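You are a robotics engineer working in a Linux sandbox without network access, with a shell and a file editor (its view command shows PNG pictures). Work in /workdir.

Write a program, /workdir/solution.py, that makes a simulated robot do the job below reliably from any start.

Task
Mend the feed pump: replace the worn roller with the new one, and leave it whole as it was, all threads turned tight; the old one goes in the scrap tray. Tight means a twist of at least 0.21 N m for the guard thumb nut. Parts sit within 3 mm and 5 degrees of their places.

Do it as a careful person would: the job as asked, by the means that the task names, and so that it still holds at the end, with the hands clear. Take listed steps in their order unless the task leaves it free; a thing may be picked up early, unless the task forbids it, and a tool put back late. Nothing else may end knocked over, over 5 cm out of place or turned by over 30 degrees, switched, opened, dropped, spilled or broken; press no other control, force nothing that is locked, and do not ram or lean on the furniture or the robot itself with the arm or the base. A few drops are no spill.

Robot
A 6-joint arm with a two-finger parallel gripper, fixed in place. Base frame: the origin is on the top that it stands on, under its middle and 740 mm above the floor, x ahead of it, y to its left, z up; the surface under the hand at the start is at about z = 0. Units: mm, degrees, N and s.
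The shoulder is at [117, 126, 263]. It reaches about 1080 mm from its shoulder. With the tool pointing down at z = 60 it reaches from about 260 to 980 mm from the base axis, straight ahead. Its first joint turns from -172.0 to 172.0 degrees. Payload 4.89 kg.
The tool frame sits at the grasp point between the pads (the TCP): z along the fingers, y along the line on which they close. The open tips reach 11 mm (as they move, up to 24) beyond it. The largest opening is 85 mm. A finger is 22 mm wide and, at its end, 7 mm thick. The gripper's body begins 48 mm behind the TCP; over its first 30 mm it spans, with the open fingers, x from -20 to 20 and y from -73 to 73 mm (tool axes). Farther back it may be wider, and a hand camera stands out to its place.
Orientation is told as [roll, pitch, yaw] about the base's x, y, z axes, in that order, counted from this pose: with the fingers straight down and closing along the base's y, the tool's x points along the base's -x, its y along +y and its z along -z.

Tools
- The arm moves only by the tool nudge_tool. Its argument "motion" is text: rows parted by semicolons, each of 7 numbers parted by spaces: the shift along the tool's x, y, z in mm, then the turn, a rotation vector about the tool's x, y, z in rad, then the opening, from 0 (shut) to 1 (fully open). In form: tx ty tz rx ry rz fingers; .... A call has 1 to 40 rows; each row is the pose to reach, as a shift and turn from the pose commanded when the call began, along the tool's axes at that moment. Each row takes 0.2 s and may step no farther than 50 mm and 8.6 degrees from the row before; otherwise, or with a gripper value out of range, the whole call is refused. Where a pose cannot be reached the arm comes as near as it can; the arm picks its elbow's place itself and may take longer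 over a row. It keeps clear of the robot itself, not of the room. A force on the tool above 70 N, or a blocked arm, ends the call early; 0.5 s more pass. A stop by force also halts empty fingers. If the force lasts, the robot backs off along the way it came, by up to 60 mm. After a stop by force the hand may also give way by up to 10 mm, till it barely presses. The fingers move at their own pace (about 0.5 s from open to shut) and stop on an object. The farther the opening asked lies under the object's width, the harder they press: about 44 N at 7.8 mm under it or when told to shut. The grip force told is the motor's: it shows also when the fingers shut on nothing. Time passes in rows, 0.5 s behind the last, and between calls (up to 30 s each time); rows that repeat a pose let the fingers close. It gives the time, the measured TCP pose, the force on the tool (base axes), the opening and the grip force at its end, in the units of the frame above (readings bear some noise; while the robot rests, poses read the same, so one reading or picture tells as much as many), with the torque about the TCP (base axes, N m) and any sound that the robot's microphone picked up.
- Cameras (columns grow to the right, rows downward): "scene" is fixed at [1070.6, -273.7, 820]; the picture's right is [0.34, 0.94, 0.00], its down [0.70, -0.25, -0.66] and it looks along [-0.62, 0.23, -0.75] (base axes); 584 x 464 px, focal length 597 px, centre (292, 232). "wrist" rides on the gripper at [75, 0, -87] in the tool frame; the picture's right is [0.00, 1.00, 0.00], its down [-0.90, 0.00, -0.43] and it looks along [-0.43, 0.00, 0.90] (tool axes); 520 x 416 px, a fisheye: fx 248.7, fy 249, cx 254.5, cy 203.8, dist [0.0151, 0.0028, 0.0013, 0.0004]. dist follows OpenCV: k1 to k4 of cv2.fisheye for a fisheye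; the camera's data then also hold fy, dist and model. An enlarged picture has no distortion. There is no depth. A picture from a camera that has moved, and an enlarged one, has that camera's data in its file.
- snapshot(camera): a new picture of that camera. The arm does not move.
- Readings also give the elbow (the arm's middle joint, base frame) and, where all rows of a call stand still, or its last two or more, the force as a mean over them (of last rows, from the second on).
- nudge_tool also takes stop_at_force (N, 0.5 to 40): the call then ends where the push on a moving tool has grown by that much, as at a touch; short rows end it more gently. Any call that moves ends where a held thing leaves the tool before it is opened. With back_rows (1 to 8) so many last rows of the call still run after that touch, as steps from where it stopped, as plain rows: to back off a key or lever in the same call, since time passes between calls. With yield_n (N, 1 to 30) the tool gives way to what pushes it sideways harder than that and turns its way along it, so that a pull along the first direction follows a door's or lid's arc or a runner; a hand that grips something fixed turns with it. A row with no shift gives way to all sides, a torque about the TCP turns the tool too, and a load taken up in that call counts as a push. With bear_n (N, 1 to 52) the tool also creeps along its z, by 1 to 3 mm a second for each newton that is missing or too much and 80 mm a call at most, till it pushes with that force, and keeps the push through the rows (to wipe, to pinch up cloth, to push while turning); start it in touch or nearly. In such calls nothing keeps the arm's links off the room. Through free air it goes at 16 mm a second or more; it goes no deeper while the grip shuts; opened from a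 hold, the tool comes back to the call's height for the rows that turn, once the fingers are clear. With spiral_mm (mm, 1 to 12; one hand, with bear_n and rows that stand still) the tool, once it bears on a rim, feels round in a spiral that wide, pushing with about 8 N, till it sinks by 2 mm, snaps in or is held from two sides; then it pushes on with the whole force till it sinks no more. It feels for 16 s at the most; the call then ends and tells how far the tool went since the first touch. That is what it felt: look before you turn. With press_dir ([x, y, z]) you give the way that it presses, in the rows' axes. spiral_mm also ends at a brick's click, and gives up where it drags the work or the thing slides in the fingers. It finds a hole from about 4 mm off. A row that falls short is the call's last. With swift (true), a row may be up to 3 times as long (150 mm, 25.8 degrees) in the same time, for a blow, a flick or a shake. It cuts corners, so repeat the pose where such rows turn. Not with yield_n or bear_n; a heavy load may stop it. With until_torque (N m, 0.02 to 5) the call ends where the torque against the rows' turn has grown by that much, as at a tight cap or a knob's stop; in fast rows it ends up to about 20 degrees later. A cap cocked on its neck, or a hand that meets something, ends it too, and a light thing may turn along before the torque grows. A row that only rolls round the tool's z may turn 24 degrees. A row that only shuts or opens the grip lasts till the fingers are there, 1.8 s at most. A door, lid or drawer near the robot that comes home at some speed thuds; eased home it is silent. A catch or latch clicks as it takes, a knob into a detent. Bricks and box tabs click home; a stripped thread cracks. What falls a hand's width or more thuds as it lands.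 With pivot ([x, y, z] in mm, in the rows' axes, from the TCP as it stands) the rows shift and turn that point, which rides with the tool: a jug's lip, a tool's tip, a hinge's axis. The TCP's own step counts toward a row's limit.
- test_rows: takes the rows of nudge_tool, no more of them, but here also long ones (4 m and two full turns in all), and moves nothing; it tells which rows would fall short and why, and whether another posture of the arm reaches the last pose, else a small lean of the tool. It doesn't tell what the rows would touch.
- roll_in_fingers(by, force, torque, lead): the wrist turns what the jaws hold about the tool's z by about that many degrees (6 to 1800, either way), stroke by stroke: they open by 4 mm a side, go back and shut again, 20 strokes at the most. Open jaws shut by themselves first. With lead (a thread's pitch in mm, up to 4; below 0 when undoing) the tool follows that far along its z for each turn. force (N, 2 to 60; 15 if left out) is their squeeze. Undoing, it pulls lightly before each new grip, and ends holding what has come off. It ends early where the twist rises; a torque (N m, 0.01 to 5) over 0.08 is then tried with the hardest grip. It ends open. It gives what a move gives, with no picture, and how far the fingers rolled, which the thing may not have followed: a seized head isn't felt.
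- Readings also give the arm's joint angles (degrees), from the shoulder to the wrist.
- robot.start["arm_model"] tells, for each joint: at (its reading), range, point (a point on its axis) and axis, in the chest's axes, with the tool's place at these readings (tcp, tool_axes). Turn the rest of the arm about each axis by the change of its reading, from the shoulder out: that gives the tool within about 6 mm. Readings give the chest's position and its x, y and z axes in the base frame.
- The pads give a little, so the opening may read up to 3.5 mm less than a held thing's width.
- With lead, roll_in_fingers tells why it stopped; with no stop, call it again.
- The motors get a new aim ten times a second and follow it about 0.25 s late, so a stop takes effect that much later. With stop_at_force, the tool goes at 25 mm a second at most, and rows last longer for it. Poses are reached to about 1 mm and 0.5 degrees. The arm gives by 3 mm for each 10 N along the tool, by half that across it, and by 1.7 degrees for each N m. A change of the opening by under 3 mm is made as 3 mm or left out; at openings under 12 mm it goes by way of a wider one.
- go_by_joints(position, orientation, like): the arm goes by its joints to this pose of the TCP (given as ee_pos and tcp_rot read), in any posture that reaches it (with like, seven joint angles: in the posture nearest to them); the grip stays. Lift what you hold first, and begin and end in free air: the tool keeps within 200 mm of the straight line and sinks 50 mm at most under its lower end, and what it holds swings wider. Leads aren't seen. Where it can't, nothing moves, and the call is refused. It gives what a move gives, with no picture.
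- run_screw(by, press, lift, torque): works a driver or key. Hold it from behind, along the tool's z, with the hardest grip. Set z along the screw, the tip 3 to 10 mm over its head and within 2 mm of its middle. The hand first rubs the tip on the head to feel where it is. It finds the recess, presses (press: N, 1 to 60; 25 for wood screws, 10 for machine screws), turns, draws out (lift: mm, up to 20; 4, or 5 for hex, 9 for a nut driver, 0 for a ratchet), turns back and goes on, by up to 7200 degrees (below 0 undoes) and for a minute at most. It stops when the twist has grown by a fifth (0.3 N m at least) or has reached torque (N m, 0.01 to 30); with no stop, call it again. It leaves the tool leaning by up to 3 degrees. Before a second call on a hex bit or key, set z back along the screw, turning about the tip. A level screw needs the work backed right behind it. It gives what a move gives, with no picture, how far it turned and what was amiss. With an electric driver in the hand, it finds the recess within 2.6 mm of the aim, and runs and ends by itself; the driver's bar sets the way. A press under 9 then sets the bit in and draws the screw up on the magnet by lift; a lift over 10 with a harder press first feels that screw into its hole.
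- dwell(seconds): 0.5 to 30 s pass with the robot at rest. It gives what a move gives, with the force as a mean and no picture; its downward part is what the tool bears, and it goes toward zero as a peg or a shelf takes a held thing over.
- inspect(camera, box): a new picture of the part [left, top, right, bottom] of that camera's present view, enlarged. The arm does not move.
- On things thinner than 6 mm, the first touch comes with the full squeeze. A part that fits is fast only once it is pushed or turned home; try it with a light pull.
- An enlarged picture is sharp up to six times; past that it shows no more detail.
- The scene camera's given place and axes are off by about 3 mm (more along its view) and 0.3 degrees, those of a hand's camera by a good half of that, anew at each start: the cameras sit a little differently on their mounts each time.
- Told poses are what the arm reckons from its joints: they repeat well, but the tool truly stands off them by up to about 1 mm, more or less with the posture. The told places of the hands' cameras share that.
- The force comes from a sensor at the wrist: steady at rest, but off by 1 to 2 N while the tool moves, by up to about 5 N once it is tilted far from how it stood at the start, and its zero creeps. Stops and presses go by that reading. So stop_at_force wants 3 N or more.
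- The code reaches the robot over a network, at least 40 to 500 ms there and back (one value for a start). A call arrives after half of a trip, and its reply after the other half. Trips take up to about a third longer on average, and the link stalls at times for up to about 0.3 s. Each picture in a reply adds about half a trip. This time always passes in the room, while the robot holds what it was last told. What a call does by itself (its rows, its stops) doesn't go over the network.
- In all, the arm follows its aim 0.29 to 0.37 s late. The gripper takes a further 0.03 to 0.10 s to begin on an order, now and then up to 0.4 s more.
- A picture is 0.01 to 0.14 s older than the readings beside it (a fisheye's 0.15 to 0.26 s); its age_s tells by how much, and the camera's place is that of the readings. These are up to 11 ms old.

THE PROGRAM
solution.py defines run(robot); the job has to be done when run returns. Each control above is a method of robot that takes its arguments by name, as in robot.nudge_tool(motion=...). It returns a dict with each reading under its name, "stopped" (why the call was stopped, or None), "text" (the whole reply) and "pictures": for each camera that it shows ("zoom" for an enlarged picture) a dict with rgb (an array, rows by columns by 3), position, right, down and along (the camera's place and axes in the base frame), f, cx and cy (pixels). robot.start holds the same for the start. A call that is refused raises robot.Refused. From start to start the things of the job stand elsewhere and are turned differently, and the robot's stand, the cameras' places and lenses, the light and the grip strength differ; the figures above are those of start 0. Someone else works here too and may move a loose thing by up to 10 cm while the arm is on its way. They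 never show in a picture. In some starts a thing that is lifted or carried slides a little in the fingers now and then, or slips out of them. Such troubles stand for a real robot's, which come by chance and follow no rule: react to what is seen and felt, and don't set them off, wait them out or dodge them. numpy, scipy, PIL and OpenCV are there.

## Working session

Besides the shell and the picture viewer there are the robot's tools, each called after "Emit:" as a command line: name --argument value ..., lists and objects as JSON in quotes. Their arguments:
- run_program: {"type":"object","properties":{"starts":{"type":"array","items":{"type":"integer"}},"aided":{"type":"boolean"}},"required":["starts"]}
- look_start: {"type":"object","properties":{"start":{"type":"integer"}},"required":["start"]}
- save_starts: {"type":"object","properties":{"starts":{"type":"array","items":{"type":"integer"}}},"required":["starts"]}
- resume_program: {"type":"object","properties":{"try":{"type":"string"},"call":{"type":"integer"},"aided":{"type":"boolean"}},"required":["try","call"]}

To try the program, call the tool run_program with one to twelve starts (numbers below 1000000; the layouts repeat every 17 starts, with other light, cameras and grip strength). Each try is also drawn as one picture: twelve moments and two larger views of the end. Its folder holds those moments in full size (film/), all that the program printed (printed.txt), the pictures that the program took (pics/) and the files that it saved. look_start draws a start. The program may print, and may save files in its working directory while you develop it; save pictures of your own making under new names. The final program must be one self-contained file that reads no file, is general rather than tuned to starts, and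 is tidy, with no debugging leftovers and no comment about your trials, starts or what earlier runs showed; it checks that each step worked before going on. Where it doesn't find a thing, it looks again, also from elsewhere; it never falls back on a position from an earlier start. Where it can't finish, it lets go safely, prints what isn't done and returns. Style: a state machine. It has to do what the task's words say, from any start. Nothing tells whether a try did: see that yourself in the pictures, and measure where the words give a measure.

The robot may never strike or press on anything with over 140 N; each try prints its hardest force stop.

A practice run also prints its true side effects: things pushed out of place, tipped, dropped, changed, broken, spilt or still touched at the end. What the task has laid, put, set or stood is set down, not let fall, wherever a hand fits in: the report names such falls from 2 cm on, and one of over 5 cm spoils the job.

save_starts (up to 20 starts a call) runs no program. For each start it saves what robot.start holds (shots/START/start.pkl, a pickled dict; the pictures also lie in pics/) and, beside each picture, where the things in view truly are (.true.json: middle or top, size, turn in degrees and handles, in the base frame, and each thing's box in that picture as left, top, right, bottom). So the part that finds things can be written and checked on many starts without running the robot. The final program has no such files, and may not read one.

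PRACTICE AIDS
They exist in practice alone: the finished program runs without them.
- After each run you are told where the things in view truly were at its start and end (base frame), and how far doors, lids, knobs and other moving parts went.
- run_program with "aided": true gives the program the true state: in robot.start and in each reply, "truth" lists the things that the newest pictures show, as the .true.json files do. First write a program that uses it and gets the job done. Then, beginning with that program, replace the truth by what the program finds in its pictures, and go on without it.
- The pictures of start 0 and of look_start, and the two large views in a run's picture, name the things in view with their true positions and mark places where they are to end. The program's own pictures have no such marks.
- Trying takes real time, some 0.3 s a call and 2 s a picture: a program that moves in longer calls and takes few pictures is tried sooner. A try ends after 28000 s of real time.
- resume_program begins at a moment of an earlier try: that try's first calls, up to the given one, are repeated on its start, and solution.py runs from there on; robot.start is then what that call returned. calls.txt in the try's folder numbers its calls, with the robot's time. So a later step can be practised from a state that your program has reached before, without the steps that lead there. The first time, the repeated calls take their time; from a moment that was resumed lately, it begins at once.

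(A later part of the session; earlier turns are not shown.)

```bash
cd /workdir && cat src/a_head.py src/b_shapes.py src/c_view.py
```

```text
"""Mend the feed pump: swap the worn roller for the new one and close the pump again.

Parts are found by fitting their outlines to the pictures. Lengths are in mm and
angles in degrees; a pose is a 4 x 4 matrix in the base frame.
"""
import copy
import math
from collections import Counter
from itertools import product

import cv2
import numpy as np
from scipy import ndimage
from scipy.spatial import ConvexHull
from scipy.spatial.transform import Rotation


class Trouble(Exception):
    """A step did not work out."""


# ---------------------------------------------------------------- poses

DOWN = np.diag([-1.0, 1.0, -1.0])
UP = np.array([0.0, 0.0, 1.0])


def turn(axis, degrees):
    return Rotation.from_euler(axis, degrees, degrees=True).as_matrix()


def pose(position=(0, 0, 0), rotation=np.eye(3)):
    m = np.eye(4)
    m[:3, :3] = rotation
    m[:3, 3] = position
    return m


def flat(x, y, z=0.0, yaw=0.0):
    """The pose of an upright thing."""
    return pose((x, y, z), turn("z", yaw))


def pointing_down(position, yaw, lean=0.0):
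    """The pose of the tool with its fingers down; a positive lean raises its camera."""
    return pose(position, turn("z", yaw) @ DOWN @ turn("y", lean))


def shifted(m, shift):
    return pose(m[:3, 3] + shift, m[:3, :3])


def spun(m, yaws):
    """A pose, turned about the vertical by each of these angles."""
    return [pose(m[:3, 3], turn("z", yaw) @ m[:3, :3]) for yaw in yaws]


def at_height(m, z):
    return shifted(m, (z - m[2, 3]) * UP)


def apply(m, points):
    """Points of a thing at a pose, or at each of several poses."""
    points = np.asarray(points, float)
    if m.ndim == 3:
        return points @ m[:, :3, :3].transpose(0, 2, 1) + m[:, None, :3, 3]
    return points @ m[:3, :3].T + m[:3, 3]


def yaw_of(m):
    return math.degrees(math.atan2(-m[0, 1], m[1, 1]))


def tilt_of(m):
    return math.degrees(math.acos(np.clip(m[2, 2], -1, 1)))


def lean_of(m):
    """How far a tool, or each of several, leans with its camera up."""
    return np.degrees(np.arctan2(m[..., 2, 0], -m[..., 2, 2]))


def bearing(vector):
    return math.degrees(math.atan2(vector[1], vector[0]))


def wrap(degrees, period=360.0):
    return (degrees + period / 2) % period - period / 2


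def apart(a, b):
    """The distance between two poses as seen from above."""
    return float(np.linalg.norm(a[:2, 3] - b[:2, 3]))


def tool_pose(reading):
    return pose(reading["ee_pos"], turn("xyz", reading["tcp_rot"]) @ DOWN)


# ---------------------------------------------------------------- shapes

# How brightness, greenness and blueness change on leaving a solid's outline (0: either way).
DARK, BLUE, WARM, WHITE, ANY = (1, 1, 1), (0, 1, -1), (0, 1, 1), (0, 1, 0), (0, 0, 0)


class Solid:
    """A convex piece of a thing. Pieces of one group have no edge between them."""

    def __init__(self, points, group, shade=None, opaque=True):
        hull = ConvexHull(points)
        self.points = np.asarray(points, float)[hull.vertices]
        self.planes = np.unique(hull.equations.round(5), axis=0)
        self.group, self.shade, self.opaque = group, shade, opaque

    def near(self, points, margin):
        """Tell which of these points lie in the solid or within a margin of it."""
        return (points @ self.planes[:, :3].T + self.planes[:, 3]).max(axis=-1) < margin

    def blocks(self, eye, points):
        """Tell which lines of sight, from the eye to these points, pass through the solid."""
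        start = self.planes[:, :3] @ eye + self.planes[:, 3]
        rate = (points - eye) @ self.planes[:, :3].T
        crossing = -start / np.where(np.abs(rate) < 1e-9, 1e-9, rate)
        enter = np.where(rate < 0, crossing, 0).max(axis=1)
        leave = np.where(rate >= 0, crossing, 1).min(axis=1)
        return enter < np.minimum(leave, 0.997)


def cylinder(radius, bottom, top, at=(0, 0), chamfer=0.0):
    angles = np.linspace(0, 2 * np.pi, 36, endpoint=False)
    rings = [(radius, bottom), (radius, top - chamfer), (radius - chamfer, top)]
    return np.array([(at[0] + r * np.cos(a), at[1] + r * np.sin(a), z) for r, z in rings for a in angles])


def block(length, width, bottom, top, at=(0, 0), rounding=0.0):
    half = np.array([length, width, top - bottom]) / 2
    ball = [np.array([math.cos(a) * math.cos(b), math.sin(a) * math.cos(b), math.sin(b)])
            for a in np.linspace(0, np.pi / 2, 4) for b in np.linspace(0, np.pi / 2, 4)]
    corner = half - rounding + rounding * np.array(ball)
    signs = [(x, y, z) for x in (-1, 1) for y in (-1, 1) for z in (-1, 1)]
    return np.vstack([corner * s for s in signs]) + (at[0], at[1], (top + bottom) / 2)


def mark(radius, z, at=(0, 0)):
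    """A circle on a flat face, such as the mouth of a bore."""
    return Solid(cylinder(radius, z - 0.02, z + 0.02, at), "mark %g" % z, ANY, opaque=False)


def polar(radius, degrees):
    return radius * math.cos(math.radians(degrees)), radius * math.sin(math.radians(degrees))


def placed(solids, m, seen=True):
    """The same solids at a pose; unless seen, they only hide what lies behind them."""
    return [Solid(apply(m, s.points), s.group, s.shade if seen else None, s.opaque) for s in solids]


PIN_ANGLES = (90, 210, 330)
PINS = [polar(21, a) for a in PIN_ANGLES]
STUDS = [(-66.0, 0.0), (66.0, 0.0)]
DECK_Z, ROLLER_Z, SPIDER_Z, PIN_TOP, GUARD_Z, NUT_Z, STUD_TOP = 56.0, 60.0, 86.0, 94.0, 112.0, 120.0, 137.0

DRIVE = (
    [Solid(block(190, 140, 3, DECK_Z, rounding=5), "body", BLUE)]
    + [Solid(block(16, 14, DECK_Z, 71.3, (x, -59), 2), "clamp", DARK) for x in (-22, 22)]
    + [Solid([(*polar(r, a + b), z) for r in (38.5, 49) for b in (0, 20) for z in (DECK_Z, 72)], "track", DARK)
       for a in range(-40, 220, 20)]
    + [Solid(cylinder(39.5, DECK_Z, 70), "track", opaque=False)]
    + [Solid(cylinder(7, DECK_Z, GUARD_Z, s), "post", ANY) for s in STUDS]
    + [Solid(cylinder(4, GUARD_Z, STUD_TOP, s, 1), "post", ANY) for s in STUDS]
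    + [Solid(cylinder(3, ROLLER_Z, PIN_TOP, p, 1), "pin") for p in PINS]
)
NUT = [Solid(cylinder(15, 4.8, 16), "nut", DARK), Solid(cylinder(9, 0, 4.8), "nut", DARK),
       mark(4.7, 16), mark(4.7, 0), mark(8.9, -0.1)]
GUARD = [Solid(block(39.8, 13.8, 8, 24.9, rounding=2.8), "handle", DARK),
         Solid(block(164, 58, 0, 8), "plate", ANY, opaque=False)]
SPIDER = (
    [Solid(cylinder(9, 0, 21.6, chamfer=1.2), "spider", WARM)]
    + [Solid(cylinder(7.75, 0, 7.1, p), "spider", WARM) for p in PINS]
    + [Solid(block(12, 7.8, 0, 7, (9, 0)) @ turn("z", a).T, "spider", WARM) for a in PIN_ANGLES]
    + [mark(4.3, z, p) for p in PINS for z in (0, 7.1)]
)
NEW_ROLLER = [Solid(cylinder(10, 0, 26), "roller", WHITE), mark(4.3, 26), mark(4.3, 0)]
WORN_ROLLER = [Solid(cylinder(10, 0, 26), "worn", WARM), mark(4.3, 26), mark(4.3, 0)]
TRAY = [Solid([(x + math.copysign(55, x), y + math.copysign(40, y), z)
               for radius, z in ((6, 0), (10, 3.8), (10, 28.5), (8.5, 30.2))
               for x, y in (polar(radius, a) for a in range(5, 360, 10))], "tray", WARM)]

TRAY_Z = 4.0
TRAY_FLOOR = block(118, 88, 0, TRAY_Z)

FULL_OPENING = 85.0


def tip_reach(opening):
    """How far the finger tips stand beyond the TCP."""
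    return math.sqrt(56.8 ** 2 - (opening / 2 - 5.4) ** 2) - 32.3


def hand_pieces(opening):
    """The corners of the hand's convex pieces, in the tool frame."""
    inner, tip = opening / 2, tip_reach(opening)
    pieces = [block(44, 80, -100, -46)]
    for side in (-1, 1):
        pad = block(22, 7.5, tip - 38, tip, (0, inner + 3.75))
        back = np.vstack([block(15, 8, tip - 38, tip - 1, (0, inner + 4)),
                          block(15, 16, tip - 38, tip - 16, (0, inner + 8))])
        knuckle = np.vstack([block(38, 22, tip - 52, tip - 36, (0, inner + 12)),
                             block(38, 26, -85, -70, (0, 17))])
        link = np.vstack([block(30, 26, tip - 50, tip - 34, (0, inner + 20)),
                          block(30, 30, -75, -45, (0, inner / 2 + 44))])
        pieces += [p * (1, side, 1) for p in (pad, back, knuckle, link)]
    return pieces


def hand_rim(opening):
    """Points around the underside of the hand and its camera, in the tool frame."""
    inner, tip = opening / 2, tip_reach(opening)
    points = [(x, side * y, z) for side in (-1, 1) for half, y, z in (
        (11, inner, tip), (11, inner + 8, tip), (11, inner + 8, tip - 18), (8, inner + 16, tip - 16),
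        (19, inner + 8, tip - 36), (19, inner + 19, tip - 36), (19, inner + 30, tip - 36),
        (20, max(inner + 32, 60), -40), (20, 73, -55)) for x in (-half, 0, half)]
    points += [(x, y, -46) for x in (-22, 22) for y in (-30, -10, 10, 30)]
    points += [(x, y, -74) for x in (55, 85, 112) for y in (-25, 0, 25)]
    points += [(*polar(radius, a), z) for radius, z in ((45, -75), (55, -120)) for a in range(0, 360, 30)]
    return np.array(points, float)


# ---------------------------------------------------------------- pictures

class View:
    """A picture with its camera.

    For the hand camera, the socket is its place in the tool frame and the mount its
    error there: a shift and a turn in its own axes.
    """

    def __init__(self, picture, reading, socket=None, mount=np.zeros(6)):
        self.rgb = np.asarray(picture["rgb"], np.float32)
        self.height, self.width = self.rgb.shape[:2]
        self.told_axes = np.array([picture["right"], picture["down"], picture["along"]], float)
        self.focal = np.array([picture["f"], picture.get("fy", picture["f"])], float)
        self.centre = np.array([picture["cx"], picture["cy"]], float) - 0.5
        self.fisheye = picture["dist"] if picture.get("model") == "fisheye" else None
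        self.tool = tool_pose(reading)
        self.on_hand = socket is not None
        self.told_eye = apply(self.tool, socket) if self.on_hand else np.array(picture["position"], float)
        self.calibrated = np.any(mount)
        self.remount(mount)
        red, green, blue = cv2.split(cv2.GaussianBlur(self.rgb, (0, 0), 0.8))
        self.channels = cv2.merge([(red + green + blue) / 3, 3 * green - 1.5 * (red + blue), 1.5 * (blue - red)])
        self.clear = self._clear_part(reading["gripper_width"])

    def remount(self, mount):
        self.eye = self.told_eye + self.told_axes.T @ mount[:3]
        self.axes = Rotation.from_rotvec(mount[3:]).as_matrix().T @ self.told_axes

    def _clear_part(self, opening):
        """The pixels that show the room, not the hand or the lens's rim."""
        clear = np.ones((self.height, self.width), np.uint8)
        if self.on_hand:
            for piece in hand_pieces(opening):
                clear[self.cover([apply(self.tool, piece)])] = 0
            margin = int(1.0 + self.focal[0] / (130 if self.calibrated else 35))
            clear = cv2.erode(clear, np.ones((2 * margin + 1, 2 * margin + 1), np.uint8))
        if self.fisheye is not None:
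            rows, columns = np.indices(clear.shape)
            clear[np.hypot(columns - self.centre[0], rows - self.centre[1]) > 1.05 * self.focal[0]] = 0
        return clear.astype(bool)

    def project(self, points):
        local = (np.asarray(points, float) - self.eye) @ self.axes.T
        if self.fisheye is None:
            scale = 1 / np.maximum(local[..., 2], 1.0)
        else:
            radius = np.maximum(np.hypot(local[..., 0], local[..., 1]), 1e-9)
            angle = np.arctan2(radius, local[..., 2])
            scale = angle * np.polyval([*self.fisheye[::-1], 1], np.minimum(angle, 1.5) ** 2) / radius
        return self.centre + self.focal * local[..., :2] * scale[..., None]

    def pixels_per_mm(self, point):
        return self.focal[0] / np.linalg.norm(point - self.eye)

    def read(self, image, pixels, outside=0):
        """The image's values at these pixels."""
        pixels = np.rint(pixels).astype(int)
        u, v = pixels[..., 0], pixels[..., 1]
        values = image[np.clip(v, 0, self.height - 1), np.clip(u, 0, self.width - 1)]
        values[(u < 0) | (u >= self.width) | (v < 0) | (v >= self.height)] = outside
        return values

    def cover(self, pieces):
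        """The pixels that convex pieces cover."""
        mask = np.zeros((self.height, self.width), np.uint8)
        for points in pieces:
            if self.fisheye is not None and len(points) <= 300:
                corners = points[ConvexHull(points).simplices]
                points = np.vstack([points, corners.mean(axis=1)])
            pixels = np.clip(self.project(points), -4000, 4000)
            cv2.fillConvexPoly(mask, cv2.convexHull(np.rint(pixels * 8).astype(np.int32)), 1, shift=3)
        return mask.astype(bool)

    def only(self, mask):
        """The same view, within a mask."""
        view = copy.copy(self)
        view.clear = self.clear & mask
        return view

    def without(self, pieces):
        """The same view, less what convex pieces cover."""
        return self.only(~grown(self.cover(pieces), 4))

    def colours(self):
        """Masks of the colours that matter here; the green mat sets the white balance."""
        red, green, blue = cv2.split(np.log(cv2.GaussianBlur(self.rgb, (0, 0), 1.0) + 8))
        greenness, blueness, light = green - (red + blue) / 2, blue - red, (red + green + blue) / 3
        sample = self.clear & (greenness > 0.13)
        if sample.sum() < 200:
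            sample = self.clear
        greenness += 0.19 - np.median(greenness[sample])
        blueness += 0.11 - np.median(blueness[sample])
        mat = (greenness > 0.11) & (np.abs(blueness - 0.11) < 0.2)
        share = cv2.blur(mat.astype(np.float32), (41, 41))
        light -= np.where(share > 0.05, cv2.blur(light * mat, (41, 41)) / (share + 1e-6), np.median(light[sample]))
        plain = ~mat & (np.abs(blueness) < 0.25)
        masks = {"mat": mat, "blue": ~mat & (blueness > 0.24), "red": (blueness < -0.4) & (greenness < -0.15),
                 "brown": (blueness < -0.35) & (greenness >= -0.15), "dark": plain & (light < -0.25),
                 "white": plain & (light > -0.25)}
        return {name: mask & self.clear for name, mask in masks.items()}


def grown(mask, by):
    disc = cv2.getStructuringElement(cv2.MORPH_ELLIPSE, (2 * by + 1, 2 * by + 1))
    return cv2.dilate(mask.astype(np.uint8), disc).astype(bool)


# ---------------------------------------------------------------- fitting outlines

class Outline:
    """Points along the visible outline of a thing in a view, with their outward normals."""

    def __init__(self, view, solids, m, spacing=3.0, whole=False):
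        self.view = view
        hulls = []
        for solid in solids:
            points = apply(m, solid.points)
            pixels = view.project(points)
            order = cv2.convexHull(pixels.astype(np.float32), returnPoints=False).ravel()
            hulls.append((points[order], pixels[order]))
        points, normals, owners = [], [], []
        for k, (corners, pixels) in enumerate(hulls):
            if solids[k].shade is None:
                continue
            corners, pixels = np.vstack([corners, corners[:1]]), np.vstack([pixels, pixels[:1]])
            way = np.concatenate([[0], np.cumsum(np.linalg.norm(np.diff(pixels, axis=0), axis=1))])
            marks = np.arange(spacing / 2, way[-1], max(spacing, way[-1] / 200))
            side = np.searchsorted(way, marks) - 1
            share = ((marks - way[side]) / (way[side + 1] - way[side]))[:, None]
            along = corners[side + 1] - corners[side]
            on_edge = corners[side] + share * along
            tangent = view.project(on_edge + 0.01 * along) - view.project(on_edge)
            points.append(on_edge)
            normals.append(tangent[:, ::-1] * (1, -1) / np.linalg.norm(tangent, axis=1, keepdims=True))
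            owners.append(np.full(len(marks), k))
        points, normals, owners = np.vstack(points), np.vstack(normals), np.concatenate(owners)
        pixels = view.project(points)
        keep = np.ones(len(points), bool)
        groups = np.array([s.group for s in solids])
        back = np.linalg.inv(m)
        eye, local = apply(back, view.eye), apply(back, points)
        for k, solid in enumerate(solids):
            low, high = hulls[k][1].min(axis=0) - 2, hulls[k][1].max(axis=0) + 2
            near = keep & (owners != k) & (pixels > low).all(axis=1) & (pixels < high).all(axis=1)
            kin = near & (groups[owners] == solid.group)
            if kin.any():
                keep[kin] = ~within(hulls[k][1], pixels[kin] + 1.5 * normals[kin])
            if solid.opaque and (near & ~kin).any():
                keep[near & ~kin] = ~solid.blocks(eye, local[near & ~kin])
        self.total = int(keep.sum())
        if not whole:
            keep &= view.read(view.clear, pixels - 2 * normals) & view.read(view.clear, pixels + 2 * normals)
        self.points, self.pixels, self.normals = points[keep], pixels[keep], normals[keep]
        self.groups = groups[owners[keep]]
        self.shades = np.array([solids[k].shade for k in owners[keep]], np.float32).reshape(-1, 3)

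    def slopes(self):
        """How each point moves in the picture as it moves in the room (n x 2 x 3)."""
        return np.stack([self.view.project(self.points + 0.01 * e) - self.pixels for e in np.eye(3)], axis=2) * 100

    def contrast(self, change, brightness):
        """The strength of the changes (n x m x 3) that go the way expected at each point."""
        shades = self.shades[:, None, :]
        change = np.where(shades == 0, np.abs(change), np.maximum(change * shades, 0))
        return np.linalg.norm(change, axis=2) / (brightness + 25)

    def nearest_edges(self, reach):
        """For each point: how far along its normal the best edge lies, and how strong it is."""
        steps = np.arange(-reach - 1.5, reach + 1.6, 0.5)
        tangents = self.normals[:, ::-1] * (1, -1)
        profile = 0
        for aside in (-1, 0, 1):
            at = (self.pixels + aside * tangents)[:, None, :] + steps[None, :, None] * self.normals[:, None, :]
            profile = profile + cv2.remap(self.view.channels, at.astype(np.float32), None, cv2.INTER_LINEAR,
                                          borderMode=cv2.BORDER_REPLICATE) / 3
        strength = self.contrast((profile[:, 4:] - profile[:, :-4]) / 2, profile[:, :, 0].mean(axis=1)[:, None])
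        steps, middle = steps[3:-3], strength[:, 1:-1]
        peaks = (middle >= strength[:, :-2]) & (middle > strength[:, 2:])
        best = np.argmax(peaks * np.sqrt(middle) * np.exp(-0.5 * (steps / (0.7 * reach)) ** 2), axis=1)
        rows = np.arange(len(best))
        before, top, after = strength[rows, best], strength[rows, best + 1], strength[rows, best + 2]
        offset = steps[best] + 0.25 * (before - after) / np.minimum(before - 2 * top + after, -1e-9)
        found = peaks[rows, best]
        return np.where(found, offset, 0), top * found


def within(polygon, pixels):
    sides = np.roll(polygon, -1, axis=0) - polygon
    to_point = pixels[:, None, :] - polygon
    return (sides[:, 0] * to_point[..., 1] - sides[:, 1] * to_point[..., 0] >= 0).all(axis=1)


def edge_scores(view, solids, poses, shifts, step, whole=False):
    """How well a thing's outline lies on edges, at each of these poses with each of these shifts."""
    blur = step * view.pixels_per_mm(poses[0][:3, 3])
    soft = cv2.GaussianBlur(view.channels, (0, 0), max(0.6 * blur, 0.5))
    along_u, along_v = (cv2.Sobel(soft, cv2.CV_32F, *d, scale=blur / 8) for d in ((1, 0), (0, 1)))
    layers = np.dstack([along_u, along_v, cv2.GaussianBlur(soft[..., 0], (0, 0), 4), view.clear])
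    scores = np.zeros((len(poses), len(shifts)))
    for k, m in enumerate(poses):
        line = Outline(view, solids, m, max(2.0, 2 * blur), whole)
        if len(line.points) >= 8:
            at = view.read(layers, view.project(line.points[:, None, :] + shifts))
            change = at[..., 0:3] * line.normals[:, None, :1] + at[..., 3:6] * line.normals[:, None, 1:]
            strength = np.tanh(line.contrast(change, at[..., 6]) / 0.15)
            scores[k] = np.where(at[..., 7], strength, 0.15 * whole).mean(axis=0)
    return scores


def search(views, solids, poses, reach, along=None, whole=False):
    """Slide a thing from these poses, on its level or along a line, to where its outline lies best on edges."""
    step = max(1.0 / views[0].pixels_per_mm(poses[0][:3, 3]), reach / 14)
    ticks = np.arange(-round(reach / step), round(reach / step) + 1) * step
    shifts = np.array([(x, y, 0) for x in ticks for y in ticks]) if along is None else np.outer(ticks, along)
    scores = sum(edge_scores(view, solids, poses, shifts, step, whole) for view in views)
    k, shift = np.unravel_index(scores.argmax(), scores.shape)
    return shifted(poses[k], shifts[shift]), scores[k, shift]


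# How far a fit may be expected to move a pose: x, y, z in mm, then turns about them in degrees.
LEVEL = (5, 5, 0, 0, 0, 5)
MOUNT_PLAY = (2.5, 2.5, 2.5, 0.25, 0.25, 0.25)


class Fit:
    """A thing's pose, refined till its outline lies on the edges in all views.

    The play is counted in the axes of a frame and about its origin. The match is the share
    of the outline that lies on an edge. With a mount given, the hand camera's error is fitted too.
    """

    def __init__(self, views, solids, m, play=LEVEL, frame=None, mount=None, reaches=(4, 3, 2, 2)):
        frame = pose(m[:3, 3]) if frame is None else frame
        units = np.tile([1, 1, 1] + [math.pi / 180] * 3, 2)
        spread = np.concatenate([play, MOUNT_PLAY if mount is not None else np.zeros(6)]) * units
        moved = np.concatenate([np.zeros(6), mount if mount is not None else np.zeros(6)])
        self.match, self.seen = 0.0, 0.0
        for reach in reaches:
            lines = [Outline(view, solids, m) for view in views]
            total = sum(line.total for line in lines)
            lines = [line for line in lines if len(line.points)]
            if sum(len(line.points) for line in lines) < 8:
                self.match = 0.0
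                break
            offset, strength = map(np.concatenate, zip(*(line.nearest_edges(reach) for line in lines)))
            jacobian = np.vstack([self._jacobian(line, frame) for line in lines]) * spread
            prior = np.divide(moved, spread, out=np.zeros(12), where=spread > 0)
            trust, step = np.clip(strength / 0.06 - 0.2, 0, 1), np.zeros(12)
            for width in (reach, reach / 2, reach / 3, reach / 3):
                weight = 0.5 * trust / (1 + ((offset - jacobian @ step) / width) ** 2) ** 2
                step = np.linalg.solve(jacobian.T * weight @ jacobian + np.eye(12),
                                       jacobian.T @ (weight * offset) - prior)
            good = (strength > 0.025) / (1 + ((offset - jacobian @ step) / 1.3) ** 4)
            faint = np.char.startswith(np.concatenate([line.groups for line in lines]), "mark")
            self.match, self.seen = float(np.average(good, weights=1 - 0.7 * faint)), len(good) / total
            step = step * spread
            moved += step
            m = frame @ pose(step[:3], Rotation.from_rotvec(step[3:6]).as_matrix()) @ np.linalg.inv(frame) @ m
            frame = frame @ pose(step[:3])
            if mount is not None:
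                for view in views:
                    view.remount(moved[6:])
        self.pose, self.mount = m, moved[6:]

    @staticmethod
    def _jacobian(line, frame):
        pull = np.einsum("ni,nij->nj", line.normals, line.slopes())
        view, axes = line.view, frame[:3, :3]
        return np.hstack([pull @ axes, np.cross(line.points - frame[:3, 3], pull) @ axes, -pull @ view.axes.T,
                          -np.cross(line.points - view.eye, pull) @ view.axes.T])


def agreement(views, solids, m):
    """The match of a pose in views that may each be off by a little."""
    fits = [Fit([view], solids, m, (0.5, 0.5, 0, 0, 0, 0), reaches=(3, 2)) for view in views]
    return float(np.average([fit.match for fit in fits], weights=[fit.seen + 1e-6 for fit in fits]))


def best_of(fits):
    return max(filter(None, fits), key=lambda fit: fit.match, default=None)
```

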